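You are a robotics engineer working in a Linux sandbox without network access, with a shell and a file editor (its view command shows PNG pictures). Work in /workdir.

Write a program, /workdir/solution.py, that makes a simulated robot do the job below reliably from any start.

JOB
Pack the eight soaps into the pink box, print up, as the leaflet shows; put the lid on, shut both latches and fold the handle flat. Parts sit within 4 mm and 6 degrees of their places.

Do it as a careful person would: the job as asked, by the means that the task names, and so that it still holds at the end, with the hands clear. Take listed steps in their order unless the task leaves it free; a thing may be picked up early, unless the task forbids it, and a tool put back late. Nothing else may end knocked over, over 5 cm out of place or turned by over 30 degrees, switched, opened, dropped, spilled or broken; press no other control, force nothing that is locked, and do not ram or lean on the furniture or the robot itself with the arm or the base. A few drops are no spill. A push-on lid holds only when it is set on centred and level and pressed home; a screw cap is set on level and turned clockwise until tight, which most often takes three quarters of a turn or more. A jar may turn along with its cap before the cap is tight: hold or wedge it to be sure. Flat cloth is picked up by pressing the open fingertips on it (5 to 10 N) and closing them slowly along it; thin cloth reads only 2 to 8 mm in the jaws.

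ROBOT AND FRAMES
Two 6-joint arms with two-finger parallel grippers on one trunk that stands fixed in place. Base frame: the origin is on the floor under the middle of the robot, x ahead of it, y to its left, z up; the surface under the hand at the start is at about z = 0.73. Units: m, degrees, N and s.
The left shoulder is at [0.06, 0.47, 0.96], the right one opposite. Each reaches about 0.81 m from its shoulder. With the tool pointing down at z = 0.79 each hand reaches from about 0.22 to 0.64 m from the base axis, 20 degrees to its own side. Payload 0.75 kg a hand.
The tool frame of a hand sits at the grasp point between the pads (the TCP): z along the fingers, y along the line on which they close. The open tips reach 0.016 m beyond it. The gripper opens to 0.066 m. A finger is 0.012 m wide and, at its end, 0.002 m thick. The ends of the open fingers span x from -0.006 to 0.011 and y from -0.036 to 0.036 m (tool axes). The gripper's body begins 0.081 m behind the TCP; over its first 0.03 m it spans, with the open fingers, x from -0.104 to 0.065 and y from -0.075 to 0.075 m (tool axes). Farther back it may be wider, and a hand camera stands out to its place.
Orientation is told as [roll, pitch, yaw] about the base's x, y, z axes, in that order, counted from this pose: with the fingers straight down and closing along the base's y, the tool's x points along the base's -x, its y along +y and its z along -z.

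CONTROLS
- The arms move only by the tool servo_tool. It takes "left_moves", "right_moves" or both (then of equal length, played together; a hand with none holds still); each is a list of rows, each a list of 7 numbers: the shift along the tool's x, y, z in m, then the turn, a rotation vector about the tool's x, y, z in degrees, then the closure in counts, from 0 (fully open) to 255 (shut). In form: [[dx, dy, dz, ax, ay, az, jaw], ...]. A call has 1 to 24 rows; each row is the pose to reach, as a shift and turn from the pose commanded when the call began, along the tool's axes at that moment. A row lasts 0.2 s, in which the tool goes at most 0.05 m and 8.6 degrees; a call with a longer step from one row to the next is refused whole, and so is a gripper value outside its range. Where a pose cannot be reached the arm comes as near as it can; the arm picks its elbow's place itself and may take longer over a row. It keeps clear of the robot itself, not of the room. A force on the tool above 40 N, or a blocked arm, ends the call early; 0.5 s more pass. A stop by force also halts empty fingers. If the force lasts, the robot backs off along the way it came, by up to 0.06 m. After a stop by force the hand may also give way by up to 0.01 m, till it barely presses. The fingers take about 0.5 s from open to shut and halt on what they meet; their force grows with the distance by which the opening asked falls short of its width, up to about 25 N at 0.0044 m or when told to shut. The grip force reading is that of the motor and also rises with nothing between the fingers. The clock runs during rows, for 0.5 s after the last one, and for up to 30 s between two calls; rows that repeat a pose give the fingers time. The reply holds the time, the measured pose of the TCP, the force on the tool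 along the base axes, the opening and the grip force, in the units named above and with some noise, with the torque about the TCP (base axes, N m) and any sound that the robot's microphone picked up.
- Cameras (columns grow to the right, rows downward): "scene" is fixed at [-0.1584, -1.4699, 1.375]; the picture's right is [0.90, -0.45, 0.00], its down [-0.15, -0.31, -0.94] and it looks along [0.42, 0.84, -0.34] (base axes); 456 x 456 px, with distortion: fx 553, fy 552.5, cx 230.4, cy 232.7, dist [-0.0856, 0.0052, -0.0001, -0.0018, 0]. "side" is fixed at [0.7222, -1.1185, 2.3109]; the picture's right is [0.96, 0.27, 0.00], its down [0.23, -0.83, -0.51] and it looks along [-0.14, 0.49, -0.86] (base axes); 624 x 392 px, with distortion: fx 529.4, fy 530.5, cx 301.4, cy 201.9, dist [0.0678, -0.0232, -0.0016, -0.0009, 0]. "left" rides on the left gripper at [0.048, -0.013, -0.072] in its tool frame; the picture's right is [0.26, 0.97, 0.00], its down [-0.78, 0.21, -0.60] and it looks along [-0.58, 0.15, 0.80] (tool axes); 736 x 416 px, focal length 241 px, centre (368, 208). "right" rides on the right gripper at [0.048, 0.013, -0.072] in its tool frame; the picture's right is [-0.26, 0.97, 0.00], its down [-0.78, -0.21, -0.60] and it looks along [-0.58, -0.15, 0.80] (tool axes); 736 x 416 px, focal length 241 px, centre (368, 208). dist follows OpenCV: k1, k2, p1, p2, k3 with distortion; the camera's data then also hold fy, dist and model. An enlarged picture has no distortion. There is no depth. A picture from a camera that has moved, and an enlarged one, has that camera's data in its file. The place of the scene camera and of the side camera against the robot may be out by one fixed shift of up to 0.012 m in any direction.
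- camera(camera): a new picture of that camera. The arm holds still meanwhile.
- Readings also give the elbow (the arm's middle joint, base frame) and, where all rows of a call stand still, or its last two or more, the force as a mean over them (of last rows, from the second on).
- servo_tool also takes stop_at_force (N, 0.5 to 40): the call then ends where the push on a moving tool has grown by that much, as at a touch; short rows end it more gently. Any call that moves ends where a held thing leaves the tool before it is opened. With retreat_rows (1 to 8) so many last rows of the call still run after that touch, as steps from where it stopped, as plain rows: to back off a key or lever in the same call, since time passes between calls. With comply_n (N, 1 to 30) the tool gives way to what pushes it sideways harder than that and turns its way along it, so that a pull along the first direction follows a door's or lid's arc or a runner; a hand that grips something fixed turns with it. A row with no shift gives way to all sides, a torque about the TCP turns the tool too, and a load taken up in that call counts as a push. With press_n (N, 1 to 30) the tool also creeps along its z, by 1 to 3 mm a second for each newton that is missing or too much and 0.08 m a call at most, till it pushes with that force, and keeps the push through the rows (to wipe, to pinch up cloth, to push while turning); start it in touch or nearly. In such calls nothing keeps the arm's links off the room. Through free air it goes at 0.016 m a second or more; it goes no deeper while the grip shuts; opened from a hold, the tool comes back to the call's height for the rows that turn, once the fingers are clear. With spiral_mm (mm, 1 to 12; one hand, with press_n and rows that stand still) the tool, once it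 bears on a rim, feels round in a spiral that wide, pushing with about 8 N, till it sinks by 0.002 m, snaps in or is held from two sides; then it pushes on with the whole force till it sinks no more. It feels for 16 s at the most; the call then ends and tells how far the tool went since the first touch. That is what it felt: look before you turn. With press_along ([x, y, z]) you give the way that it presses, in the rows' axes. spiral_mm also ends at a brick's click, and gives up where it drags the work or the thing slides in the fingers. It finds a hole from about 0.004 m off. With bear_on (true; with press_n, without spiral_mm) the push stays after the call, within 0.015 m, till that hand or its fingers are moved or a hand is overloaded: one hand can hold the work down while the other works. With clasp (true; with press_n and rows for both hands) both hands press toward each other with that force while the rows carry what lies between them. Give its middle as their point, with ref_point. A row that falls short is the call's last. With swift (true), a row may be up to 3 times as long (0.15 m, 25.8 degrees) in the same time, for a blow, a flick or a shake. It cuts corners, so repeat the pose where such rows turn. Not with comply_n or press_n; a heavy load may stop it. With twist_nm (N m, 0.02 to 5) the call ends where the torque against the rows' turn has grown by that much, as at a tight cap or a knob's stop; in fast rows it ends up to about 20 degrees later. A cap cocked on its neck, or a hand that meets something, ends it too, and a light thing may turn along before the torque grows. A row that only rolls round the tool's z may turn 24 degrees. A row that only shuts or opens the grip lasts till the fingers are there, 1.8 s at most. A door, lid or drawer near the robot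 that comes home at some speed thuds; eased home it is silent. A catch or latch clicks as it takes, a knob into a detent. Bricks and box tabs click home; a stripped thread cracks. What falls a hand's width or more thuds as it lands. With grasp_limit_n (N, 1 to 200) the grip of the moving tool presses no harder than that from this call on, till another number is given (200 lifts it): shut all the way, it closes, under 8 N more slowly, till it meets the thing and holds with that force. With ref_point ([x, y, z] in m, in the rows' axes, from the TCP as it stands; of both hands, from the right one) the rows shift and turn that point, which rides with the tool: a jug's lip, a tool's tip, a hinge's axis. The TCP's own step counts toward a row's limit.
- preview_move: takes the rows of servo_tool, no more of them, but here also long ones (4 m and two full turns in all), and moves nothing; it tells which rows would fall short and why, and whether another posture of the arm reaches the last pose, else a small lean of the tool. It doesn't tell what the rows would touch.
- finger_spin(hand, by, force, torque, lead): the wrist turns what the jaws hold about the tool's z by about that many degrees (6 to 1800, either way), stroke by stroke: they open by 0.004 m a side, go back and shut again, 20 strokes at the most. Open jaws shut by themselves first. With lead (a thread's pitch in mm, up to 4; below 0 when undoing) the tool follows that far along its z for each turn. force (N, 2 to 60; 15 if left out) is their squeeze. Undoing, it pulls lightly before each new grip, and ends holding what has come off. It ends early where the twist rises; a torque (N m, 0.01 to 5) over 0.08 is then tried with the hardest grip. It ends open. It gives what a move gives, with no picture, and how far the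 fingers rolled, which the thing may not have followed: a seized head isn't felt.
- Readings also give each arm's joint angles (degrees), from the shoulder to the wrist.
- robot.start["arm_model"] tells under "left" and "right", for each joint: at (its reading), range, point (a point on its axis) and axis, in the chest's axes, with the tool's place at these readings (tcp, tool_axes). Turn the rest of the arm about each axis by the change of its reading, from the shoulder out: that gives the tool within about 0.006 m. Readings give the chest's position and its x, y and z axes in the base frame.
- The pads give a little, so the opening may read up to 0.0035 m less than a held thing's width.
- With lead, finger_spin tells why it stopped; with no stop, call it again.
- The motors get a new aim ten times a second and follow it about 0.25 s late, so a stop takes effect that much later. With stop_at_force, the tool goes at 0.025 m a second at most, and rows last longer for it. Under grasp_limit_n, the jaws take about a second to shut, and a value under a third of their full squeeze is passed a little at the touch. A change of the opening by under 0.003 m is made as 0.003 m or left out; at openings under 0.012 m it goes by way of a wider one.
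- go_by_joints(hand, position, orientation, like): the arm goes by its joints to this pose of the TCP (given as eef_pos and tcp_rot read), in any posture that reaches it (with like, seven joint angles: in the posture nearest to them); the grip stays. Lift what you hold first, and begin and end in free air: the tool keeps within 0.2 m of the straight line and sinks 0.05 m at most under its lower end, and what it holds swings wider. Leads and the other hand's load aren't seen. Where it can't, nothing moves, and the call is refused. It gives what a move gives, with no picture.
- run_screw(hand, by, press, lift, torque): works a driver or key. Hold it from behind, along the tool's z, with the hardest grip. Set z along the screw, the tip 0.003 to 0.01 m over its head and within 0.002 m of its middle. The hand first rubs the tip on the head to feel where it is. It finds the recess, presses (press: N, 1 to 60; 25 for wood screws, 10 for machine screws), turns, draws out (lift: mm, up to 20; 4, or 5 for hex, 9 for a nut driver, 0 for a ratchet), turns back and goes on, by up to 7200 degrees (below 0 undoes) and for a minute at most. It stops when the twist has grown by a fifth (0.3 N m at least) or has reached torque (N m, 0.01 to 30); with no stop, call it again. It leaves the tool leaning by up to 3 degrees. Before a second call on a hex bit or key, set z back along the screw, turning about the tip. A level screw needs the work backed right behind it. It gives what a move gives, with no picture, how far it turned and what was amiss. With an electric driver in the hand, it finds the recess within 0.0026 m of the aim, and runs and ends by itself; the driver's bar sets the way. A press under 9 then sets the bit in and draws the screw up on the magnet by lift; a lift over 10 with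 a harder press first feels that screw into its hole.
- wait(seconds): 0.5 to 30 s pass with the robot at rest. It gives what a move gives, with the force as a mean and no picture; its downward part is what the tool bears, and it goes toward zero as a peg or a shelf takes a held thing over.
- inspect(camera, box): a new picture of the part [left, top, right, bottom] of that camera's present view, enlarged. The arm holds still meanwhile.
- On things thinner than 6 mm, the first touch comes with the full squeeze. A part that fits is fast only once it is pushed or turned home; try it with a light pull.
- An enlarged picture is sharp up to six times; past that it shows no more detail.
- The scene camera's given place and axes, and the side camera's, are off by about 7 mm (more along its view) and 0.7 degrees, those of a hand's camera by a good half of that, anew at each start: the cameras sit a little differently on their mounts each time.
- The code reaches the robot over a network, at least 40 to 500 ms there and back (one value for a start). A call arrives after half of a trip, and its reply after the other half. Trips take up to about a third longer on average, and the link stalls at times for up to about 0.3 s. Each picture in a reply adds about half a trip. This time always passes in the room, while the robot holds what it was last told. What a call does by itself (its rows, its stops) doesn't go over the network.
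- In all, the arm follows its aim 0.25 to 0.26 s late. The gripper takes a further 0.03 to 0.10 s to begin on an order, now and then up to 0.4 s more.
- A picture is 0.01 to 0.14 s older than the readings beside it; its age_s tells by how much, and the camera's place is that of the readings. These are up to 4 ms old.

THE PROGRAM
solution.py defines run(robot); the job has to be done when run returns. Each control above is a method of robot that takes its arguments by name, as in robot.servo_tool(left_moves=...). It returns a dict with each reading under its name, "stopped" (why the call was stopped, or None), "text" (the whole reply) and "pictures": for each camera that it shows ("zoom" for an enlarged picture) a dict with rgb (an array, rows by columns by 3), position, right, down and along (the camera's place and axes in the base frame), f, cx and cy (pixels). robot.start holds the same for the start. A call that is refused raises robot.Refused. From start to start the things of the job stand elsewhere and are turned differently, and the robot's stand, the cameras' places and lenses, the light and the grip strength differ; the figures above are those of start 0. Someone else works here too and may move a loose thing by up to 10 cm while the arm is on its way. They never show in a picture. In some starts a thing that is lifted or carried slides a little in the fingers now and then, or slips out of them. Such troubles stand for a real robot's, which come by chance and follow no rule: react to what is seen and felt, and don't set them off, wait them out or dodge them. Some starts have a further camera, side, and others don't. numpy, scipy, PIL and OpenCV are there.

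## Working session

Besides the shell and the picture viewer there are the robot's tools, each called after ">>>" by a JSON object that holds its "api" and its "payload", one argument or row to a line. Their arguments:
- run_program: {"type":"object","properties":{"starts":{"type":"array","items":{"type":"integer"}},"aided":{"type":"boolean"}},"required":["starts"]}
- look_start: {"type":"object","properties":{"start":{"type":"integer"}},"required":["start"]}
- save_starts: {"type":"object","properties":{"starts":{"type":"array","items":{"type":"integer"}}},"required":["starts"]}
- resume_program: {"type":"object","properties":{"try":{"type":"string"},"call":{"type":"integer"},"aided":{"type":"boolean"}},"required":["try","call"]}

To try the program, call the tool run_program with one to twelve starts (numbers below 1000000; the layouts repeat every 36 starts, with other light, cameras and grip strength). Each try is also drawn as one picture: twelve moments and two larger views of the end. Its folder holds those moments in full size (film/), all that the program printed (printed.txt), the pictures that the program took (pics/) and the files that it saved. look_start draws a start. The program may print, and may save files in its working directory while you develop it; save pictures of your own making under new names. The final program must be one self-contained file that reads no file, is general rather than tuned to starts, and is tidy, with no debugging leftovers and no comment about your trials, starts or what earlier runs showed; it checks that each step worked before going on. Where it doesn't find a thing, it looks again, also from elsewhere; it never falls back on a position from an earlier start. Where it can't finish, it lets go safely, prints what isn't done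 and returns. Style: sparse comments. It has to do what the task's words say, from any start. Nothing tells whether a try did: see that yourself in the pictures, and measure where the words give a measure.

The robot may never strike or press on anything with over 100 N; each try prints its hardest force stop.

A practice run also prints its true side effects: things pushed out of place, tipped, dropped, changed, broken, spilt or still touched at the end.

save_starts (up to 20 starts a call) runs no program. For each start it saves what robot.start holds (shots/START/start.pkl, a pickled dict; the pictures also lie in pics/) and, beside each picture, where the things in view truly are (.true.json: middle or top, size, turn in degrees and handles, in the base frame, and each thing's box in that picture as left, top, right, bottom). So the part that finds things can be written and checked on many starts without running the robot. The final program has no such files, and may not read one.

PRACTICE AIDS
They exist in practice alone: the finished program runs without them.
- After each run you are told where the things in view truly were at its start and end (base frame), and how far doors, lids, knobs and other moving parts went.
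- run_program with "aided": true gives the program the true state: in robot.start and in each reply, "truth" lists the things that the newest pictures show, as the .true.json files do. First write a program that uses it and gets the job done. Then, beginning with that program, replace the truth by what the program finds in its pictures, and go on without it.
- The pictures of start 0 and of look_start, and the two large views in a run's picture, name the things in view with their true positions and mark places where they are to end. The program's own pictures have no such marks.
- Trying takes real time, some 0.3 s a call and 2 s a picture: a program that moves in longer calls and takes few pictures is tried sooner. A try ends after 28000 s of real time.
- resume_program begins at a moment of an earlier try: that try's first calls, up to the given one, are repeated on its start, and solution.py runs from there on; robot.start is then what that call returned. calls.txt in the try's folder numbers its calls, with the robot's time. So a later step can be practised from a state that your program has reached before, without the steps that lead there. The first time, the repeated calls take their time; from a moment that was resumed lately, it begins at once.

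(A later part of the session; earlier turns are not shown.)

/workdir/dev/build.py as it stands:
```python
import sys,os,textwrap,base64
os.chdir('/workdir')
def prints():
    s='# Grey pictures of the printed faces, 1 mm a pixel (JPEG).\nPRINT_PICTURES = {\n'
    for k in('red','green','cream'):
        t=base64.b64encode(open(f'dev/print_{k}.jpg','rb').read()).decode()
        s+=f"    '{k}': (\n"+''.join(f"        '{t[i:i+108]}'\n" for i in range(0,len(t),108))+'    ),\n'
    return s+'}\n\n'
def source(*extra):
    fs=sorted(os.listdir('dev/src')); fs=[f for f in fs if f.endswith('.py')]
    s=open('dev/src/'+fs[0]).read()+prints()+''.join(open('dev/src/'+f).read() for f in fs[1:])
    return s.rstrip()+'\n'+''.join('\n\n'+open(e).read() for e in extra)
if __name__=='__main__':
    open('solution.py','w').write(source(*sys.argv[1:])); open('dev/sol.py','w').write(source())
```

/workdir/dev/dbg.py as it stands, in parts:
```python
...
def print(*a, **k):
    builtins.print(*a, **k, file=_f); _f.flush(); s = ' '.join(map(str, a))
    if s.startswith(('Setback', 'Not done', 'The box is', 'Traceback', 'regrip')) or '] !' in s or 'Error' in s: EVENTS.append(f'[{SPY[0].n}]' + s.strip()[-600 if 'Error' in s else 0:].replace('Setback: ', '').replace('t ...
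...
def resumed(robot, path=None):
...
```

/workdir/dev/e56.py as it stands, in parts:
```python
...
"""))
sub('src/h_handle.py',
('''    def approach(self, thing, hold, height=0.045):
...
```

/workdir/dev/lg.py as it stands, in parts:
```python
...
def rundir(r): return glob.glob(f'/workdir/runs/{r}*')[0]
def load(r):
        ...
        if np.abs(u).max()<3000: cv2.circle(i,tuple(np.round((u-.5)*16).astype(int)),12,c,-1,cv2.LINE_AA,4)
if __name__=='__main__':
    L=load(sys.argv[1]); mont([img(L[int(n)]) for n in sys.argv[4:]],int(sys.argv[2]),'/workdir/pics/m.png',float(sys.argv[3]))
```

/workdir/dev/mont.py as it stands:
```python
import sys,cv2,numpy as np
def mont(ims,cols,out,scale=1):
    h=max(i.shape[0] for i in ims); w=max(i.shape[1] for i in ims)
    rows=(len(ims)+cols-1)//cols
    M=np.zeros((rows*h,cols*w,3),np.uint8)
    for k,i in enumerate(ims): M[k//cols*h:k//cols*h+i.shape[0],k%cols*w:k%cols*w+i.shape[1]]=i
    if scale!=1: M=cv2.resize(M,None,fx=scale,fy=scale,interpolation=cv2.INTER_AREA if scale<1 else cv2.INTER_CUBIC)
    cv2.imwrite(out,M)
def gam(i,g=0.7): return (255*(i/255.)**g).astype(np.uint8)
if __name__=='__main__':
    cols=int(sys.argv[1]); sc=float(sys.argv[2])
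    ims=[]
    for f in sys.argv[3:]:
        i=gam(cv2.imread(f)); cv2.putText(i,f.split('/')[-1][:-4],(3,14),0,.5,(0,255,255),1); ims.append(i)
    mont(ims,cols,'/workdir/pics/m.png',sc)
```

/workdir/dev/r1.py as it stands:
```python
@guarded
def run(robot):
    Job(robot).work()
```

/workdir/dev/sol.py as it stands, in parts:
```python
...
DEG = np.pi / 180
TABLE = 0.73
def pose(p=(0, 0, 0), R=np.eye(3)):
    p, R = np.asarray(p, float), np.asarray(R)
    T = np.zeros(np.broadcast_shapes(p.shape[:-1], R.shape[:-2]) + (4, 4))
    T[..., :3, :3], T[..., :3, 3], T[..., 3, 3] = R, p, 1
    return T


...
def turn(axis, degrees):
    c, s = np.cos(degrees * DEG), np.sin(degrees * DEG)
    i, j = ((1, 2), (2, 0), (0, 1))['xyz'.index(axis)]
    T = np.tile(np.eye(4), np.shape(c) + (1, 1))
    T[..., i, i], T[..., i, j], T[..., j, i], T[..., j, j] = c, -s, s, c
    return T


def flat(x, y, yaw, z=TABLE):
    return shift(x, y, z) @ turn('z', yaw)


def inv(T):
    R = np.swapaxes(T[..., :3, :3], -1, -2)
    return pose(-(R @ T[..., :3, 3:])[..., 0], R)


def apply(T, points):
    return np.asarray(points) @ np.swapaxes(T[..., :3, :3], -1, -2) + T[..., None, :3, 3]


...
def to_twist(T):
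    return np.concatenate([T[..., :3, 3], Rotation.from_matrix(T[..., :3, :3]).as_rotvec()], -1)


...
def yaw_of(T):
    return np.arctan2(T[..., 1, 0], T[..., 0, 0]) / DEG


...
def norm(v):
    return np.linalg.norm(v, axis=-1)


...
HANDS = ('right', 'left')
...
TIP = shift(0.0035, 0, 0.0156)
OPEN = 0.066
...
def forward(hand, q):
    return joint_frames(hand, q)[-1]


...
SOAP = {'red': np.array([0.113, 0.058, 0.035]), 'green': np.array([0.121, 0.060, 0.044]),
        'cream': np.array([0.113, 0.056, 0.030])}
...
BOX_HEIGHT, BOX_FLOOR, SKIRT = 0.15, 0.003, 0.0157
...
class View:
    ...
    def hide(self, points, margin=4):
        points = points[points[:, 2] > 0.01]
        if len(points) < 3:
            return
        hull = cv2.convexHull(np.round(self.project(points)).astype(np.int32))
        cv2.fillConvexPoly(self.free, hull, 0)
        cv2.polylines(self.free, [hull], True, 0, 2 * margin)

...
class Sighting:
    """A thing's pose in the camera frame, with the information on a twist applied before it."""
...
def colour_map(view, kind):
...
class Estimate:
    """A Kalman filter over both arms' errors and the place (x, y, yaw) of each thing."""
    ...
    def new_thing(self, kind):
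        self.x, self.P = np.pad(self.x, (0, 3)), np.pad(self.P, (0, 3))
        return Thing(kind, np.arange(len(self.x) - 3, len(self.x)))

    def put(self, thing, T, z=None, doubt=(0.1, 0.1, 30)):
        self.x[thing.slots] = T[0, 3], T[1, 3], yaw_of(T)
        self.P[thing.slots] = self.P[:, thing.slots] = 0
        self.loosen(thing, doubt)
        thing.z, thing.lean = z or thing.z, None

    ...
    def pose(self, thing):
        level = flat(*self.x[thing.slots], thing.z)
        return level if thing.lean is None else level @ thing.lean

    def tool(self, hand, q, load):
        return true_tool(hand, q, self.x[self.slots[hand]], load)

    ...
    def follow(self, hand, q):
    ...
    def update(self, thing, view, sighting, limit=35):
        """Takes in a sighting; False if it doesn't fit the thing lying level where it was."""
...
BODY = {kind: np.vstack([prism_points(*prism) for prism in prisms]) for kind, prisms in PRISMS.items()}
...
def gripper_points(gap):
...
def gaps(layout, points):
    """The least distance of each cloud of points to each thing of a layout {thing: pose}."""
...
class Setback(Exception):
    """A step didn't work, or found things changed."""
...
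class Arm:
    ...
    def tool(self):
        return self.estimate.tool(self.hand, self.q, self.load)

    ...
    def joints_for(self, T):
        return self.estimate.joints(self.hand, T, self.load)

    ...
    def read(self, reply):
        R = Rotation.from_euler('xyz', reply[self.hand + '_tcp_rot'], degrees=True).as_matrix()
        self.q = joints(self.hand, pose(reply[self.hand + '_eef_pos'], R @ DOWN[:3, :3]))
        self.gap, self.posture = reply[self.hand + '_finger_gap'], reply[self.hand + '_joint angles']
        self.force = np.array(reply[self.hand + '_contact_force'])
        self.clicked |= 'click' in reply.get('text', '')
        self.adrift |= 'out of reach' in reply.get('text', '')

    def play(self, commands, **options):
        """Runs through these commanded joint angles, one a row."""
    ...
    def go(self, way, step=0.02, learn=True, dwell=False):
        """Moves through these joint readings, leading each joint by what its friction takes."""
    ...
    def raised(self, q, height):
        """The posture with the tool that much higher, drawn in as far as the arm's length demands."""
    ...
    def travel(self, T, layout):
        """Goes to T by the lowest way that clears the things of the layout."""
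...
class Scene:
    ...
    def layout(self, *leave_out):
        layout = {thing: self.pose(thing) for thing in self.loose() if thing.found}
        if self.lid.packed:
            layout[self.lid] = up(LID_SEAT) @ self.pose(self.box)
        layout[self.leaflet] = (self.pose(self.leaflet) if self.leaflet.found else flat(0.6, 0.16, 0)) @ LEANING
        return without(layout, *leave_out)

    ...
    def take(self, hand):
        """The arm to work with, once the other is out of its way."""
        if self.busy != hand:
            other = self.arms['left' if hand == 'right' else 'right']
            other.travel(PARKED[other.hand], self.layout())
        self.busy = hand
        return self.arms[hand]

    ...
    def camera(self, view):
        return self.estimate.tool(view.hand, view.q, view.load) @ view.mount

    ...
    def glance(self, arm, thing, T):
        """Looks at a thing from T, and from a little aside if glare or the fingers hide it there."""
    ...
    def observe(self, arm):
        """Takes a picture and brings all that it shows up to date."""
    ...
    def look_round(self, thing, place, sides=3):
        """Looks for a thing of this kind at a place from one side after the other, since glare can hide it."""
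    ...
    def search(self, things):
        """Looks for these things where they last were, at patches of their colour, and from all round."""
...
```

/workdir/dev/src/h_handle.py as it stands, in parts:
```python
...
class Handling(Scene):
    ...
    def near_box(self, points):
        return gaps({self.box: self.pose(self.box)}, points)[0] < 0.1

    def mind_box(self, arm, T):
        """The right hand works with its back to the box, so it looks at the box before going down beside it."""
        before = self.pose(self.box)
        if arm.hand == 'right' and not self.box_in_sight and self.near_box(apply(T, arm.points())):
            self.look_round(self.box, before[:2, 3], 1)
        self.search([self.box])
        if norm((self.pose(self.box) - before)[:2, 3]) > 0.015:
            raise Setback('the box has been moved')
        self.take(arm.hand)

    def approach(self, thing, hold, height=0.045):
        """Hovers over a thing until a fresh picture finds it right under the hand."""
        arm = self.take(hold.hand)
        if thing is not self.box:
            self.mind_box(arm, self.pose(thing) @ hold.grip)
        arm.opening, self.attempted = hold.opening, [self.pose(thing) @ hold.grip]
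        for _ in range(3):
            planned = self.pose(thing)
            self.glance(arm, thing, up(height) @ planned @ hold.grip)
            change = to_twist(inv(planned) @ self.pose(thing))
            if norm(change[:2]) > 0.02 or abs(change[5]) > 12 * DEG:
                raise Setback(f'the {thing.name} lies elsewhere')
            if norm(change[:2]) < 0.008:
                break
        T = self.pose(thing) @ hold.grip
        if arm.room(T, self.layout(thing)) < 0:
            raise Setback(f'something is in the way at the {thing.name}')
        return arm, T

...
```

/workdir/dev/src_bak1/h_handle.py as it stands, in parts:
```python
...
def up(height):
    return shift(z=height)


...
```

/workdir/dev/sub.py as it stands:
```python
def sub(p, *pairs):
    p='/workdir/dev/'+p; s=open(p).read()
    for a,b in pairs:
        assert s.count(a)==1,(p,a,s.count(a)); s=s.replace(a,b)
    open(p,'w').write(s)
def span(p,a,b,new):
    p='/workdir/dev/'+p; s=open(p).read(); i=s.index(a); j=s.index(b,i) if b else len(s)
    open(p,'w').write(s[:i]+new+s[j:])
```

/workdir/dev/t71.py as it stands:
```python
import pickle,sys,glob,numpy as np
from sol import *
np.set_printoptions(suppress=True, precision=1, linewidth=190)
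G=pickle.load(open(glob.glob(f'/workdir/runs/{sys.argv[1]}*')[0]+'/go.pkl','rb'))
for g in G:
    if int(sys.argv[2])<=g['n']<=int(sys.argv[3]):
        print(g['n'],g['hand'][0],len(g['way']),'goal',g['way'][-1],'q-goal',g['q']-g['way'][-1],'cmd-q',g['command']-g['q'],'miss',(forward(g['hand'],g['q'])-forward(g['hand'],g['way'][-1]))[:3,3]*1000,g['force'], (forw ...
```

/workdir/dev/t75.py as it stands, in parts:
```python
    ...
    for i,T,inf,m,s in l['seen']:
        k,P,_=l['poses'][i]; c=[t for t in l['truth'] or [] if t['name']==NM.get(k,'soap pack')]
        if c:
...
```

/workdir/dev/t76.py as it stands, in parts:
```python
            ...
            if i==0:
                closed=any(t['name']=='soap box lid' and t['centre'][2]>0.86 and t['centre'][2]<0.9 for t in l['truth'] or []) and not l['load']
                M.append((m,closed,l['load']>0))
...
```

View /workdir/pics/m.png

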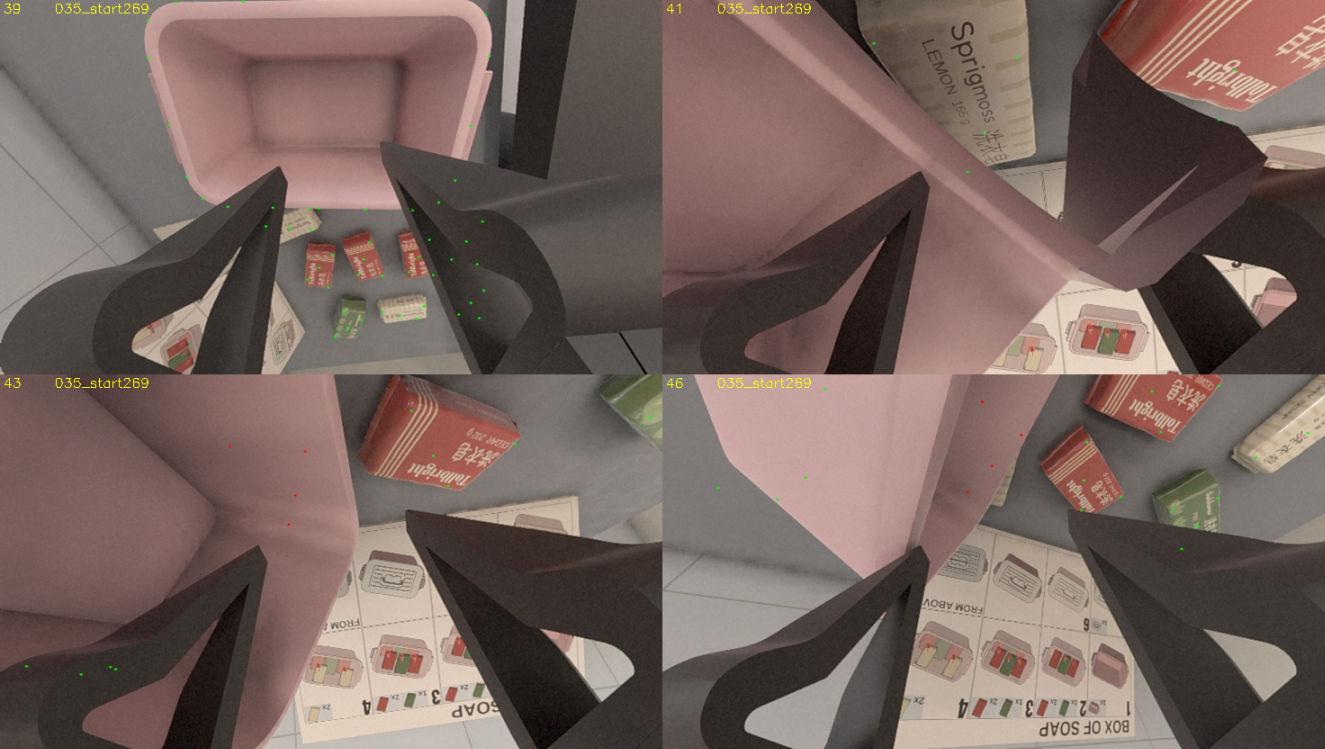

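```bash
cd /workdir/dev; cat > t80.py <<'E'
from lg import *
np.set_printoptions(precision=3)
r,a,b=sys.argv[1],int(sys.argv[2]),int(sys.argv[3])
L=load(r); G=[g for g in pickle.load(open(rundir(r)+'/go.pkl','rb')) if g['n']==b][0]
for n in (a,b+1):
    print(n,[(t['name'],t['centre'],t['yaw']) for t in L[n]['truth'] if t['name']=='storage box'])
e=L[a]; E=Estimate(); lay={E.new_thing(k):P for k,P,kn in e['poses'][:1]}
print('box',e['poses'][0][1][:3,3],yaw_of(e['poses'][0][1]))
corr=inv(forward(e['hand'],e['q']))@e['cam']@inv(e['mount'])
cs=[G['q0'],*G['way']]; print(np.array(cs).round(1))
for p,q in zip(cs,cs[1:]):
    for w in np.linspace(p,q,9):
        T=forward(e['hand'],w)@corr
        P=apply(T,gripper_points(OPEN)); print((T@TIP)[:3,3],(gaps(lay,P)*1000).round())
    print()
E
python t80.py 035_start269 39 40; grep -n "^40 \|^40:" -A3 ../runs/035_start269/*.txt | head -5; ls ../runs/035_start269 | head -20
```

```text
39 [('storage box', [0.431, -0.259, 0.805], -16.0)]
41 [('storage box', [0.492, -0.177, 0.829], 14.0)]
box [ 0.445 -0.247  0.73 ] -14.771464315397447
[[ 35.4  61.6  64.8  -9.7  96.4 -53.5]
 [ 43.5  27.5  45.5 -22.4  50.9  43.2]
 [ 43.5  24.9  46.4 -23.6  47.7  45. ]]
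[ 0.424 -0.248  1.003] [122.]
[ 0.453 -0.229  0.983] [98.]
[ 0.48  -0.209  0.962] [75.]
[ 0.504 -0.189  0.942] [52.]
[ 0.525 -0.168  0.921] [32.]
[ 0.543 -0.147  0.899] [28.]
[ 0.558 -0.126  0.877] [23.]
[ 0.57  -0.105  0.854] [25.]
[ 0.579 -0.083  0.831] [21.]

[ 0.579 -0.083  0.831] [21.]
[ 0.579 -0.083  0.827] [21.]
[ 0.579 -0.083  0.823] [21.]
[ 0.579 -0.083  0.819] [17.]
[ 0.579 -0.083  0.816] [15.]
[ 0.579 -0.083  0.812] [12.]
[ 0.579 -0.083  0.808] [10.]
[ 0.579 -0.083  0.804] [10.]
[ 0.579 -0.083  0.801] [10.]

../runs/035_start269/calls.txt:40:40 90.5 s servo_tool
../runs/035_start269/calls.txt-41-41 90.6 s camera
../runs/035_start269/calls.txt-42-42 92.5 s servo_tool
../runs/035_start269/calls.txt-43-43 92.5 s camera
calls.txt
film
film.png
go.pkl
log.pkl
log.txt
pics
printed.txt
s27.pkl
solution.py
```

```bash
cd /workdir/dev; cat > t81.py <<'E'
# true arm errors from sightings against truth, then the true clearance of every go() to the box
from lg import *
np.set_printoptions(precision=3)
KIND={35:'red',44:'green',30:'cream'}
def truths(tr):
    out=[]
    for t in tr or []:
        k={'soap pack':KIND.get(round(t.get('size',[0,0,0])[2]*1000)),'storage box':'box','soap box lid':'lid'}.get(t['name'])
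        if k:
            z=t['centre'][2]+(SOAP[k][2]/2 if k in SOAP else -0.075 if k=='box' else -0.011)
            if k in SOAP or abs(z-TABLE)<0.002: out.append((k,flat(*t['centre'][:2],t['yaw'],z if k in SOAP else TABLE)))
    return out
def calibrate(L,upto=10**9):
    E=Estimate(); th={k:E.new_thing(k) for k in('red','green','cream','box','lid')}; n=0
    for e in L.values():
        if e['n']>upto or 'seen' not in e: continue
        class V: hand,q,load,mount=e['hand'],e['q'],e['load'],e['mount']
        E.follow(e['hand'],e['q'])
        for i,T,inf,m,s in e['seen']:
            k=e['poses'][i][0]; W=e['cam']@T
            c=[P for kk,P in truths(e['truth']) if kk==k and norm((P-W)[:3,3])<0.04 and m>0.8]
            if not c: continue
            P=c[0]; P=P@turn('z',180*((inv(P)@W)[0,0]<0))
            E.put(th[k],P,P[2,3],(0.001,0.001,0.7)); n+=E.update(th[k],V,Sighting(T,inf,m,s),60)
    for h in HANDS: E.x[E.slots[h][-6:]]=0
    return E,th,n
if __name__=='__main__':
    r,a,b=sys.argv[1],int(sys.argv[2]),int(sys.argv[3])
    L=load(r); E,th,n=calibrate(L); print(n,E.x[:10])
    G=[g for g in pickle.load(open(rundir(r)+'/go.pkl','rb')) if g['n']==b][0]
    lay={th['box']:[P for k,P in truths(L[a]['truth']) if k=='box'][0]}
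    cs=[G['q0'],*G['way']]
    for p,q in zip(cs,cs[1:]):
        for w in np.linspace(p,q,9):
            T=E.tool(G['hand'],w,0); P=apply(T,gripper_points(OPEN)); print((T@TIP)[:3,3],(gaps(lay,P)*1000).round(),gripper_points(OPEN)[gaps(lay,P[:,None])[:,0].argmin()])
        print()
E
python t81.py 035_start269 39 40
```

```text
424 [-0.877  0.249 -0.128  2.293 -2.904 -0.067  0.008  0.047 -0.65  -0.278]
[ 0.409 -0.259  1.002] [121.] [-0.001 -0.035  0.016]
[ 0.435 -0.238  0.98 ] [96.] [-0.001  0.035  0.016]
[ 0.46  -0.216  0.958] [71.] [-0.001  0.035  0.016]
[ 0.482 -0.193  0.935] [47.] [0.008 0.035 0.016]
[ 0.503 -0.17   0.913] [32.] [0.008 0.033 0.016]
[ 0.521 -0.146  0.89 ] [22.] [ 0.008 -0.035  0.016]
[ 0.537 -0.122  0.867] [29.] [ 0.012 -0.044 -0.004]
[ 0.55  -0.097  0.844] [25.] [ 0.032 -0.061 -0.051]
[ 0.559 -0.072  0.821] [29.] [ 0.018 -0.075 -0.074]

[ 0.559 -0.072  0.821] [29.] [ 0.018 -0.075 -0.074]
[ 0.559 -0.072  0.817] [28.] [ 0.018 -0.075 -0.074]
[ 0.56  -0.072  0.813] [27.] [ 0.018 -0.075 -0.074]
[ 0.56  -0.072  0.81 ] [27.] [ 0.018 -0.075 -0.074]
[ 0.56  -0.072  0.806] [27.] [ 0.018 -0.075 -0.074]
[ 0.56  -0.072  0.802] [26.] [ 0.018 -0.075 -0.099]
[ 0.56  -0.072  0.798] [24.] [ 0.018 -0.075 -0.099]
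[ 0.56  -0.072  0.794] [22.] [ 0.018 -0.075 -0.099]
[ 0.559 -0.073  0.791] [21.] [ 0.018 -0.075 -0.099]
```

```bash
cd /workdir/dev; cat > r10.py <<'E'
@guarded
def run(robot):
    job = resumed(robot, '/workdir/runs/035_start269/s27.pkl')
    G = [g for g in pickle.load(open('/workdir/runs/035_start269/go.pkl', 'rb')) if g['n'] == 40][0]
    arm = job.arms['right']; arm.command = G['c0']; arm.opening = OPEN
    robot.wait(seconds=10)
    rows = arm.rows([G['way'][0] + (G['command'] - G['way'][-1]), G['command']], 0.045, True)
    builtins.print(len(rows))
    def tell(tag):
        robot.camera(camera='scene')
        builtins.print(tag, (forward('right', arm.q) @ TIP)[:3, 3], (arm.q - arm.command).round(1), [(t['centre'], t['yaw']) for t in robot.truth if t['name'] == 'storage box'])
    tell('start')
    for a, b in ((0, 8), (8, 10), (10, 12), (12, 14), (14, 16), (16, 40)):
        if rows[a:b]: arm.play(rows[a:b]); tell(b)
E
python build.py dev/dbg.py dev/r10.py
```

```text
(no output)
```

>>> {"api": "resume_program", "payload": {
  "try": "035_start269",
  "call": 39,
  "aided": true
}}

```text
start 269: the program ran to its end; ended at 94 s after 15 calls; force stops 0; side effects: tote is still touched; picture: runs/036_start269/film.png
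truly, at the start (base frame, m): storage box middle [0.435, -0.258, 0.805], turned 8.0 degrees; soap pack middle [0.235, 0.229, 0.747], turned -96.0 degrees; soap pack middle [0.436, 0.047, 0.747], turned -85.0 degrees; soap pack middle [0.56, -0.071, 0.745], turned 10.0 degrees; soap pack middle [0.245, 0.04, 0.752], turned -95.0 degrees; soap pack middle [0.515, 0.23, 0.752], turned 63.0 degrees; soap pack middle [0.33, 0.065, 0.747], turned -91.0 degrees; soap pack middle [0.534, 0.047, 0.747], turned -111.0 degrees; soap pack middle [0.381, 0.238, 0.745], turned 0.0 degrees; soap box lid middle [0.439, -0.608, 0.741], turned -143.0 degrees; pink box left latch middle [0.281, -0.281, 0.841], turned to 168.0 degrees (shut 0.0, open 168.0)
truly, at the end (base frame, m): storage box middle [0.471, -0.134, 0.823], turned -38.0 degrees; soap pack middle [0.235, 0.229, 0.747], turned -96.0 degrees; soap pack middle [0.436, 0.047, 0.747], turned -85.0 degrees; soap pack middle [0.56, -0.071, 0.745], turned 10.0 degrees; soap pack middle [0.245, 0.04, 0.752], turned -95.0 degrees; soap pack middle [0.515, 0.23, 0.752], turned 63.0 degrees; soap pack middle [0.33, 0.065, 0.747], turned -91.0 degrees; soap pack middle [0.534, 0.047, 0.747], turned -111.0 degrees; soap pack middle [0.381, 0.238, 0.745], turned 0.0 degrees; soap box lid middle [0.439, -0.608, 0.741], turned -143.0 degrees; pink box right latch middle [0.614, -0.204, 0.84], turned to 168.0 degrees (shut 0.0, open 168.0); pink box left latch middle [0.368, -0.012, 0.84], turned to 168.0 degrees (shut 0.0, open 168.0); leaflet middle [0.755, 0.086, 0.863], turned -89.0 degrees
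truly, parts that move: pink box left latch turns from 0 (shut) to 168 (open) degrees: 168 at the start, 168 to 168 on the way, 168 at the end; soap lid carry handle turns from 0 (shut) to 90 (open) degrees: 90 at the start, 90 to 90 on the way, 90 at the end; pink box right latch turns from 0 (shut) to 168 (open) degrees: 168 at the start, 168 to 168 on the way, 168 at the end
19
start [ 0.4151 -0.2668  1.0041] [-0.3  0.4  0.2  0.5  0.   0.1] [([0.431, -0.259, 0.805], -16.0)]
8 [ 0.5052 -0.1775  0.9097] [-0.2  0.2  0.1  0.5  0.6 -0.5] [([0.443, -0.205, 0.805], -16.0)]
10 [ 0.5281 -0.1407  0.8845] [ 0.1  1.   0.   0.7  0.5 -0.3] [([0.45, -0.184, 0.812], -16.0)]
12 [ 0.5447 -0.114   0.8474] [-0.1  0.3  0.2  0.4  0.6 -0.4] [([0.461, -0.157, 0.827], -21.0)]
14 [ 0.554  -0.0908  0.824 ] [-0.1  0.1 -0.2  0.8  0.9 -0.8] [([0.47, -0.133, 0.829], -21.0)]
16 [ 0.5591 -0.0777  0.8118] [-0.  -0.1 -0.6  0.5  1.2 -0.5] [([0.474, -0.123, 0.827], -24.0)]
40 [ 0.5618 -0.0742  0.7859] [ 0.  -0.  -1.   0.5  0.6 -0.4] [([0.471, -0.133, 0.823], -38.0)]
 wall 52
```

```bash
cd /workdir/dev; cat > t82.py <<'E'
from lg import *
np.set_printoptions(precision=3)
for d in sorted(sum((glob.glob(f'/workdir/runs/{r}_start*') for r in sys.argv[1:]),[])):
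    if not os.path.exists(d+'/log.pkl'): continue
    L=pickle.load(open(d+'/log.pkl','rb')); txt=open(d+'/log.txt').read().split('\n'); last=None
    for e in L:
        b=[t for t in e.get('truth') or [] if t['name']=='storage box']
        if not b: continue
        c=np.array(b[0]['centre'])
        if last is not None and norm(c-last[1])>0.02:
            i=[k for k,l in enumerate(txt) if l.startswith(f'   [{last[0]}] ')][0]; j=[k for k,l in enumerate(txt) if l.startswith(f"   [{e['n']}] ")][0]
            mv=[l for l in txt[:j] if l.startswith('move')]
            slid=e['n']-last[0]>6 and mv and 'box' in mv[-1]
            if not slid: print(d[-12:],last[0],e['n'],last[1],((c-last[1])*1000).round(),'hand at',(e['cam']@inv(e['mount'])@TIP)[:3,3],e['hand'][0],'|',[l[:60] for l in txt[i:j+2] if not l.startswith('   [') or '!' in l])
        last=e['n'],c
E
python t82.py 022 024 026 028 029 034 035 | cut -c1-330
```

```text
022_start111 28 33 [ 0.426 -0.316  0.805] [-12.  66.   6.] hand at [ 0.559 -0.141  0.792] r | ['-- checkpoint 28 cpu 4 wall 32', 'move red carry right [ 0.574 -0.15 ] [ 0.59 -0.59] 90.0']
026_start123 542 549 [ 0.464 -0.236  0.805] [33.  7.  0.] hand at [ 0.409 -0.339  1.03 ] r | ['handle score 0.0071', "handle -5.0 [('ch', 92.0), ('ll', 0.0), ('rl', 0.0), [0.464,", 'pushed [-1.1  2.8 10.5] [-11.8  -3.5  12.3]', 'handle score 0.0051']
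026_start123 551 558 [ 0.497 -0.229  0.805] [31.  8.  0.] hand at [ 0.441 -0.335  1.028] r | ['handle score 0.0079', "handle -5.0 [('ch', 92.0), ('ll', 0.0), ('rl', 0.0), [0.497,", 'pushed [ 0.4  1.9 16.8] [-14.  -4.  14.]', 'handle score 0.0037']
026_start123 560 569 [ 0.528 -0.221  0.805] [31.  9.  0.] hand at [ 0.475 -0.327  1.029] r | ['handle score 0.0069', "handle -6.0 [('ch', 92.0), ('ll', 0.0), ('rl', 0.0), [0.528,", 'pushed [-1.6  4.  14.5] [-14.4  -5.8  13.8]', 'handle score 0.0049']
026_start123 571 579 [ 0.559 -0.212  0.805] [29.  9.  0.] hand at [ 0.506 -0.32   1.022] r | ['handle score 0.0076', "handle -6.0 [('ch', 92.0), ('ll', 0.0), ('rl', 0.0), [0.559,", 'pushed [-1.6  3.8 16.6] [-13.8  -4.9   8.6]', 'handle score 0.0073']
026_start123 582 595 [ 0.588 -0.203  0.805] [28.  7.  0.] hand at [ 0.537 -0.313  1.02 ] r | ['handle score 0.0073', "handle -5.0 [('ch', 91.9), ('ll', 0.0), ('rl', 0.0), [0.588,", 'pushed [-1.1  1.6 13.2] [-13.8  -5.    9. ]', 'handle score 0.0069']
026_start123 598 608 [ 0.616 -0.196  0.805] [27.  9.  0.] hand at [ 0.568 -0.306  1.024] r | ['handle score 0.008', "handle -5.0 [('ch', 91.9), ('ll', 0.0), ('rl', 0.0), [0.616,", 'pushed [-0.8  3.1 12.1] [-13.4  -6.2   7.7]', 'handle score 0.0062']
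026_start146 540 550 [ 0.388 -0.244  0.805] [30.  8.  0.] hand at [ 0.334 -0.34   1.031] r | ['handle score 0.0091', "handle -5.0 [('ch', 92.0), ('rl', 0.0), ('ll', 0.0), [0.388,", 'pushed [-1.1  3.3 15.9] [-14.2  -5.2  18.6]', 'handle score 0.009']
029_start218 27 31 [ 0.499 -0.145  0.805] [ -2. -93.   0.] hand at [ 0.408 -0.138  0.91 ] r | ['-- checkpoint 27 cpu 8 wall 53', 'move box slide right [ 0.506 -0.142] [ 0.551 -0.142] 115.0']
029_start225 28 32 [ 0.572 -0.27   0.805] [-53. -32.   0.] hand at [ 0.576 -0.013  0.78 ] r | ['-- checkpoint 28 cpu 8 wall 40', 'move red carry right [ 0.576 -0.014] [ 0.31 -0.43] 90.0']
034_start238 32 35 [ 0.468 -0.323  0.805] [46. 63.  0.] hand at [ 0.349 -0.141  0.8  ] r | []
035_start269 39 41 [ 0.431 -0.259  0.805] [61. 82. 24.] hand at [ 0.558 -0.056  0.787] r | ['move cream carry right [ 0.56  -0.059] [ 0.31 -0.43] 90.0']
035_start269 41 43 [ 0.492 -0.177  0.829] [-10.  28.  -3.] hand at [ 0.505 -0.036  0.845] r | ['Setback: the cream soap is not where it was']
035_start269 46 49 [ 0.488 -0.159  0.822] [  5. -44.  -2.] hand at [0.294 0.207 1.019] l | []
035_start269 57 61 [ 0.493 -0.203  0.82 ] [ -4. -19.  -9.] hand at [0.442 0.186 1.014] l | []
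```

```bash
cd /workdir/dev; python - <<'E'
from sub import *
span('src/h_handle.py',"    def mind_box(self, arm, T):","    def approach(self",'''    def box_stayed(self, before):
        self.search([self.box])
        if norm((self.pose(self.box) - before)[:2, 3]) > 0.015:
            raise Setback('the box has been moved')

    def stray_pink(self, view):
        """Whether a wide pink patch shows where the box should not be."""
        view.hide(apply(inv(self.camera(view)) @ self.pose(self.box), BODY['box']), 20)
        return cv2.erode(colour_map(view, 'box') * view.free, np.ones((25, 25))).max() > 0.5

    def mind_box(self, arm, T):
        """Before the hand goes down beside the box, it stops above the rim and checks that the way is still free."""
        before, points = self.pose(self.box), apply(T, arm.points())
        if not self.near_box(points):
            return
        q = arm.raised(arm.joints_for(T), TABLE + BOX_HEIGHT + 0.03 - points[:, 2].min())
        # The right hand works with its back to the box.
        in_doubt = arm.hand == 'right' and not self.box_in_sight
        for _ in range(2):
            if in_doubt:
                self.look_round(self.box, before[:2, 3], 1)
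            self.box_stayed(before)
            self.take(arm.hand).travel(self.estimate.tool(arm.hand, q, arm.load), self.layout())
            view = self.observe(arm)
            in_doubt = not self.box_in_sight and (self.stray_pink(view) or not self.box.known)
            print('station', self.box_in_sight, in_doubt)  # DEBUG
            if not in_doubt:
                break
        self.box_stayed(before)
        self.take(arm.hand)

''')
sub('src/h_handle.py',("""        if thing is not self.box:
            self.mind_box(arm, self.pose(thing) @ hold.grip)
        arm.opening, self.attempted = hold.opening, [self.pose(thing) @ hold.grip]
        for _ in range(3):
            planned = self.pose(thing)
            self.glance(arm, thing, up(height) @ planned @ hold.grip)
            change = to_twist(inv(planned) @ self.pose(thing))
            if norm(change[:2]) > 0.02 or abs(change[5]) > 12 * DEG:
                raise Setback(f'the {thing.name} lies elsewhere')
            if norm(change[:2]) < 0.008:
                break
""","""        arm.opening, planned = hold.opening, self.pose(thing)
        if thing is not self.box:
            self.mind_box(arm, planned @ hold.grip)
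        self.attempted = [planned @ hold.grip]
        for _ in range(3):
            self.check_stayed(thing, planned)
            planned = self.pose(thing)
            self.glance(arm, thing, up(height) @ planned @ hold.grip)
            if self.check_stayed(thing, planned) < 0.008:
                break
"""),("    def approach(self, thing, hold, height=0.045):",'''    def check_stayed(self, thing, before):
        change = to_twist(inv(before) @ self.pose(thing))
        if norm(change[:2]) > 0.02 or abs(change[5]) > 12 * DEG:
            raise Setback(f'the {thing.name} lies elsewhere')
        return norm(change[:2])

    def approach(self, thing, hold, height=0.045):'''))
E
python lt.py 035_start265 362 425; python lt.py 035_start261 250 275
```

```text
   [363] l sees   tip in green [  1.8  -0.2 -16.3] [ 0.2 -0.   0.2]
   [369] r sees b0.94 r0.88 r0.89 g0.88
   [373] r sees c0.93 g0.96
Setback: a finger landed on the green soap
   [385] r sees b0.91 r0.89 r0.89 g0.89
   [389] r sees c0.94 g0.96
Setback: a finger landed on the green soap
   [401] r sees c0.94 g0.96
gap 0.0597 0.0
   [414] r sees c0.93  tip in green [ -0.2  -0.6 -13.1] [   1.6   -1.5 -179.6]
   [418] r sees b0.83  tip in green [  0.3  -0.2 -13.3] [ -0.4   0.  180. ]
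placing [0. 0.] 0.0362
   [424] r sees r0.92  tip in green [  0.3  -0.2 -13.3] [  -0.3   -0.1 -180. ]
settled [-0.1 -0.3  1.5] [-0.4 -0.3 -1.7]
   [252] r sees b0.93 r0.82 r0.82 g0.83
PACKED 4 [-0.5  0.6] 0.1 true (array([-0.4,  0.7, -0.5]), np.float64(0.0))
-- checkpoint 252 cpu 48 wall 551
move green carry right [ 0.311 -0.148] [ 0.31 -0.1 ] -60.0
   [255] r sees g0.86
gap 0.0595 0.0
   [262] r sees   tip in green [-12.6  -0.1 -18.6] [ -0.1 -39.2   0.3]
Setback: the right arm finds no clear way
   [265] r sees   tip in green [-13.3  -0.1 -18.5] [  0.1 -39.1   0.2]
   [267] r sees   tip in green [-13.4  -0.2 -18.3] [ -0.  -39.2   0.3]
   [270] r sees   tip in green [-12.9  -0.2 -18.4] [ -0.1 -39.4   0.5]
   [275] r sees b0.92 r0.84 r0.86 g0.86 g0.96
```

```bash
cd /workdir/dev; python - <<'E'
from sub import *
sub('src/h_handle.py',("""        self.attempted = [planned @ hold.grip]
        for _ in range(3):
            self.check_stayed(thing, planned)
""","""        self.check_stayed(thing, planned)
        self.attempted = [planned @ hold.grip]
        for _ in range(3):
"""))
E
python t71.py 035_start265 370 412; python pv.py 3 0.7 035_start265:373,389,401
```

```text
371 r 1 goal [  67.2   15.9   20.4    0.2   85.5 -110.7] q-goal [ 0.4 -0.7 -1.4 -0.3  0.5  0.4] cmd-q [ 0.2  0.3  1.   0.2 -1.  -0.2] miss [-2.   2.7 -0.2] [-2.7 -7.1  1.4] [288.  80. 820.]
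374 r 1 goal [  67.3   14.6   22.3    0.2   82.3 -110.3] q-goal [-0.1  0.  -1.  -0.3  0.2 -0.3] cmd-q [-0.2  0.1  1.3  0.4 -1.   0.3] miss [2.8 3.  5.9] [-0.5 -0.7  0.8] [291.  81. 803.]
375 r 1 goal [  67.4   14.7   22.3   -0.1   82.4 -110.1] q-goal [ 0.   0.1  1.9  0.2 -1.5 -0.1] cmd-q [ 0.3 -0.  -0.7  0.2  0.4  0.4] miss [-1.8 -2.  -8.6] [-0.6 -1.6  0.1] [286.  76. 790.]
376 r 1 goal [  67.4   14.8   22.6    0.1   82.  -110.3] q-goal [-0.1 -0.3 -0.3 -0.   0.7  0.1] cmd-q [-0.1  0.3  1.   0.2 -0.8  0.3] miss [ 0.4 -2.4 -1.7] [-3.6 -7.   0.1] [288.  76. 796.]
377 r 1 goal [  67.4   14.5   21.8    0.1   82.7 -110.2] q-goal [ 0.1 -0.4 -0.8 -0.   0.4  0.2] cmd-q [ 0.2  0.7  1.7  0.2 -1.2  0.1] miss [-0.4  1.2  0.2] [0.6 0.6 1.3] [288.  79. 798.]
378 r 1 goal [  67.4   14.1   21.     0.1   83.3 -110.2] q-goal [ 0.1  0.2  1.7 -0.  -0.9  0.3] cmd-q [-0.2  0.5 -0.   0.2  0.2 -0.5] miss [-2.2 -3.2 -7.3] [1.2 4.5 0.6] [286.  75. 791.]
379 r 1 goal [  67.4   14.2   21.8    0.1   82.5 -110.2] q-goal [-0.1 -0.1  0.2  0.1  0.7 -0.3] cmd-q [-0.1  0.6  0.7  0.2 -0.5 -0.1] miss [-1.  -3.3 -1.6] [-2.3 -5.3  0.3] [287.  75. 794.]
380 r 1 goal [  67.3   14.2   21.2    0.2   83.2 -110.3] q-goal [ 0.  -0.  -0.6 -0.1  0.5 -0.1] cmd-q [-0.1  0.6  1.3  0.3 -1.   0.4] miss [0.5 0.6 2.8] [-3.1 -6.   0.6] [289.  78. 801.]
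381 r 1 goal [  67.3   13.    23.2    0.2   79.7 -110.2] q-goal [-0.1 -0.  -1.9  0.1 -0.   0.1] cmd-q [-0.   0.1  1.5  0.2 -1.   0.3] miss [4.2 7.  9.3] [0.9 1.9 0.9] [292.  85. 785.]
382 r 3 goal [  67.2   16.3   21.8    0.3   82.6 -110.1] q-goal [-0.  -1.3 -1.   0.1 -0.2  0.2] cmd-q [0.  2.3 0.7 0.2 0.2 0.1] miss [ 0.6  1.2 -8.6] [ 4.3  8.1 -2.1] [292.  84. 809.]
384 r 1 goal [ 33.5  66.3  51.6   0.2 105.1   2.9] q-goal [-0.4 -0.6 -0.9 -0.  -0.2 -0. ] cmd-q [ 0.2  1.6  0.6 -0.3  0.2  0.4] miss [5.1 0.1 0.2] [4.1 4.  1.6] [ 408. -242. 1116.]
387 r 1 goal [  67.3   15.9   20.4    0.3   85.5 -110.3] q-goal [ 0.4  1.   1.5  0.1 -0.7  0.2] cmd-q [ 0.1 -0.5 -0.6  0.3 -0.1 -0.3] miss [-4.2  0.9  3. ] [-2.6 -6.8 -0.4] [284.  79. 823.]
390 r 1 goal [  67.4   13.4   19.9    0.2   83.5 -110.4] q-goal [ 0.1 -0.6 -1.4 -0.4  1.  -0.2] cmd-q [-0.2  0.3  1.1  0.  -1.3 -0. ] miss [0.9 0.2 1.3] [-2.3 -4.4  0.1] [289.  80. 799.]
391 r 1 goal [  67.5   12.9   18.5   -0.    84.6 -110.3] q-goal [-0.   0.1  1.3 -0.1  0.5  0.3] cmd-q [-0.2  0.3 -0.1  0.4  0.2  0. ] miss [-1.9 -6.6 -5.9] [-0.8 -2.1 -0.7] [286.  74. 793.]
392 r 1 goal [  67.5   12.9   18.9   -0.1   84.2 -110.3] q-goal [ 0.1  0.1  0.3  0.2 -0.7  0.1] cmd-q [ 0.1  0.2  0.6  0.2 -0.4 -0.2] miss [-1.1  2.  -0.8] [0.5 3.  1.7] [287.  82. 796.]
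393 r 1 goal [  67.4   13.    19.1    0.1   84.  -110.3] q-goal [-0.1 -0.1 -0.5  0.   0.7 -0. ] cmd-q [-0.2  0.3  1.1  0.1 -0.4 -0.2] miss [ 0.1 -1.   1.2] [0.9 1.1 0.8] [289.  79. 798.]
394 r 1 goal [  67.4   12.8   18.6    0.1   84.4 -110.4] q-goal [-0.   0.1  0.8  0.  -0.3 -0. ] cmd-q [-0.1  0.3  0.3  0.1 -0.3 -0.1] miss [-0.7 -2.  -3.6] [1.9 3.3 1. ] [288.  78. 794.]
395 r 1 goal [  67.4   12.9   18.9    0.2   84.2 -110.4] q-goal [-0.1 -0.   0.5 -0.   0.  -0. ] cmd-q [-0.1  0.3  0.1  0.1 -0.3 -0.1] miss [-0.  -2.3 -2.9] [-2.7 -5.8  0.1] [288.  78. 794.]
396 r 1 goal [  67.4   12.9   18.9    0.2   84.2 -110.4] q-goal [-0.1 -0.2 -1.2 -0.   0.7 -0.2] cmd-q [ 0.2  0.5  1.4  0.1 -1.   0.1] miss [1.4 1.1 3.9] [-2.5 -6.8  0.9] [290.  81. 801.]
397 r 1 goal [  67.4   11.8   20.9    0.2   80.9 -110.4] q-goal [-0.1 -0.3 -1.9 -0.   0.4 -0.3] cmd-q [ 0.3  0.5  1.1  0.1 -0.8  0.4] miss [2.9 4.8 7.1] [1.6 3.2 0.4] [291.  85. 782.]
398 r 3 goal [  67.3   16.3   21.8    0.1   83.3 -110.7] q-goal [ 0.1 -1.8 -1.5 -0.  -0.1  0.1] cmd-q [ 0.2  2.5  0.7  0.1 -0.2  0.3] miss [ -0.    1.4 -11.5] [ 2.3  4.3 -1.8] [289.  82. 805.]
399 r 1 goal [  67.4   14.6   17.7    0.2   86.8 -110.4] q-goal [ 0.   0.   1.4 -0.1 -0.7 -0.2] cmd-q [ 0.2  0.6 -0.5  0.2  0.4  0.3] miss [-1.1 -2.9 -7.4] [-1.4 -5.  -1.2] [287.  77. 813.]
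402 r 1 goal [  67.4   13.3   19.7    0.2   83.6 -110.4] q-goal [ 0.   0.3 -1.2 -0.   0.3 -0.2] cmd-q [ 0.2 -0.1  0.9  0.1 -0.6  0.4] miss [1.7 4.1 9.5] [0.8 1.9 1.9] [290.  85. 807.]
403 r 1 goal [  67.4   13.6   20.3    0.1   83.1 -110.4] q-goal [ 0.  -0.5 -1.4 -0.  -0.1  0.2] cmd-q [ 0.2  0.4  0.6  0.1 -0.4  0.1] miss [1.6 4.4 2.1] [1.9 3.  1.7] [290.  85. 799.]
404 r 1 goal [  67.4   13.2   19.4    0.1   83.8 -110.4] q-goal [ 0.   0.   0.2 -0.1  0.3 -0.1] cmd-q [ 0.1  0.3  0.1  0.2  0.  -0.1] miss [-0.6 -1.5 -0.7] [-1.7 -3.7  0.2] [288.  79. 797.]
405 r 1 goal [  67.5   13.2   19.5    0.    83.6 -110.4] q-goal [ 0.  -0.1 -1.1 -0.   0.6 -0.1] cmd-q [ 0.1  0.5  1.3  0.2 -1.1 -0. ] miss [0.8 1.9 4.7] [-2.8 -8.   0.4] [289.  83. 801.]
406 r 1 goal [  67.5   13.1   18.9    0.    84.2 -110.3] q-goal [-0.   0.1  0.2  0.  -1.2 -0.2] cmd-q [ 0.1  0.3 -0.1  0.2  0.1  0.4] miss [1.4 3.6 0.4] [1.2 3.7 0.8] [290.  84. 799.]
407 r 1 goal [  67.5   13.2   19.2    0.1   84.1 -110.3] q-goal [ 0.  -0.1 -0.9 -0.   0.5  0.2] cmd-q [ 0.1  0.4  0.8  0.2 -0.4  0.1] miss [0.3 1.3 3.1] [-3.8 -7.9 -0.2] [289.  82. 802.]
408 r 1 goal [  67.5   13.1   19.2    0.1   83.9 -110.3] q-goal [-0.   0.1 -0.8  0.1 -0.1 -0.2] cmd-q [ 0.1  0.4  0.7  0.1 -0.8  0. ] miss [1.5 3.4 4.7] [-2.8 -7.8  0.2] [290.  84. 802.]
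409 r 1 goal [  67.4   11.7   20.7    0.2   81.  -110.4] q-goal [ 0.1 -0.  -0.4 -0.1 -0.3 -0. ] cmd-q [ 0.1 -0.   1.   0.2 -0.6  0. ] miss [0.9 2.5 1.9] [1.1 3.  1.8] [289.  83. 777.]
411 r 2 goal [  67.5   14.4   18.2    0.1   85.5 -110.4] q-goal [-0.  -1.6  2.2 -0.  -1.  -0. ] cmd-q [ 0.1  2.2 -1.6  0.2  0.6  0. ] miss [ -3.7  -9.3 -28.3] [ 0.3 -0.3 -4.9] [285.  73. 788.]
```

View /workdir/pics/m.png

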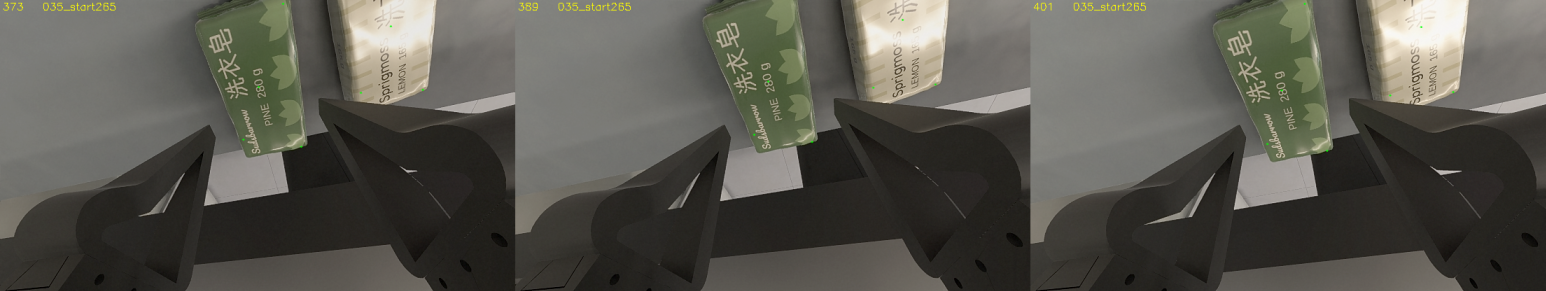

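```bash
cd /workdir/dev; python build.py dev/dbg.py dev/r1.py; python -c "import sol"
```

```text
(no output)
```

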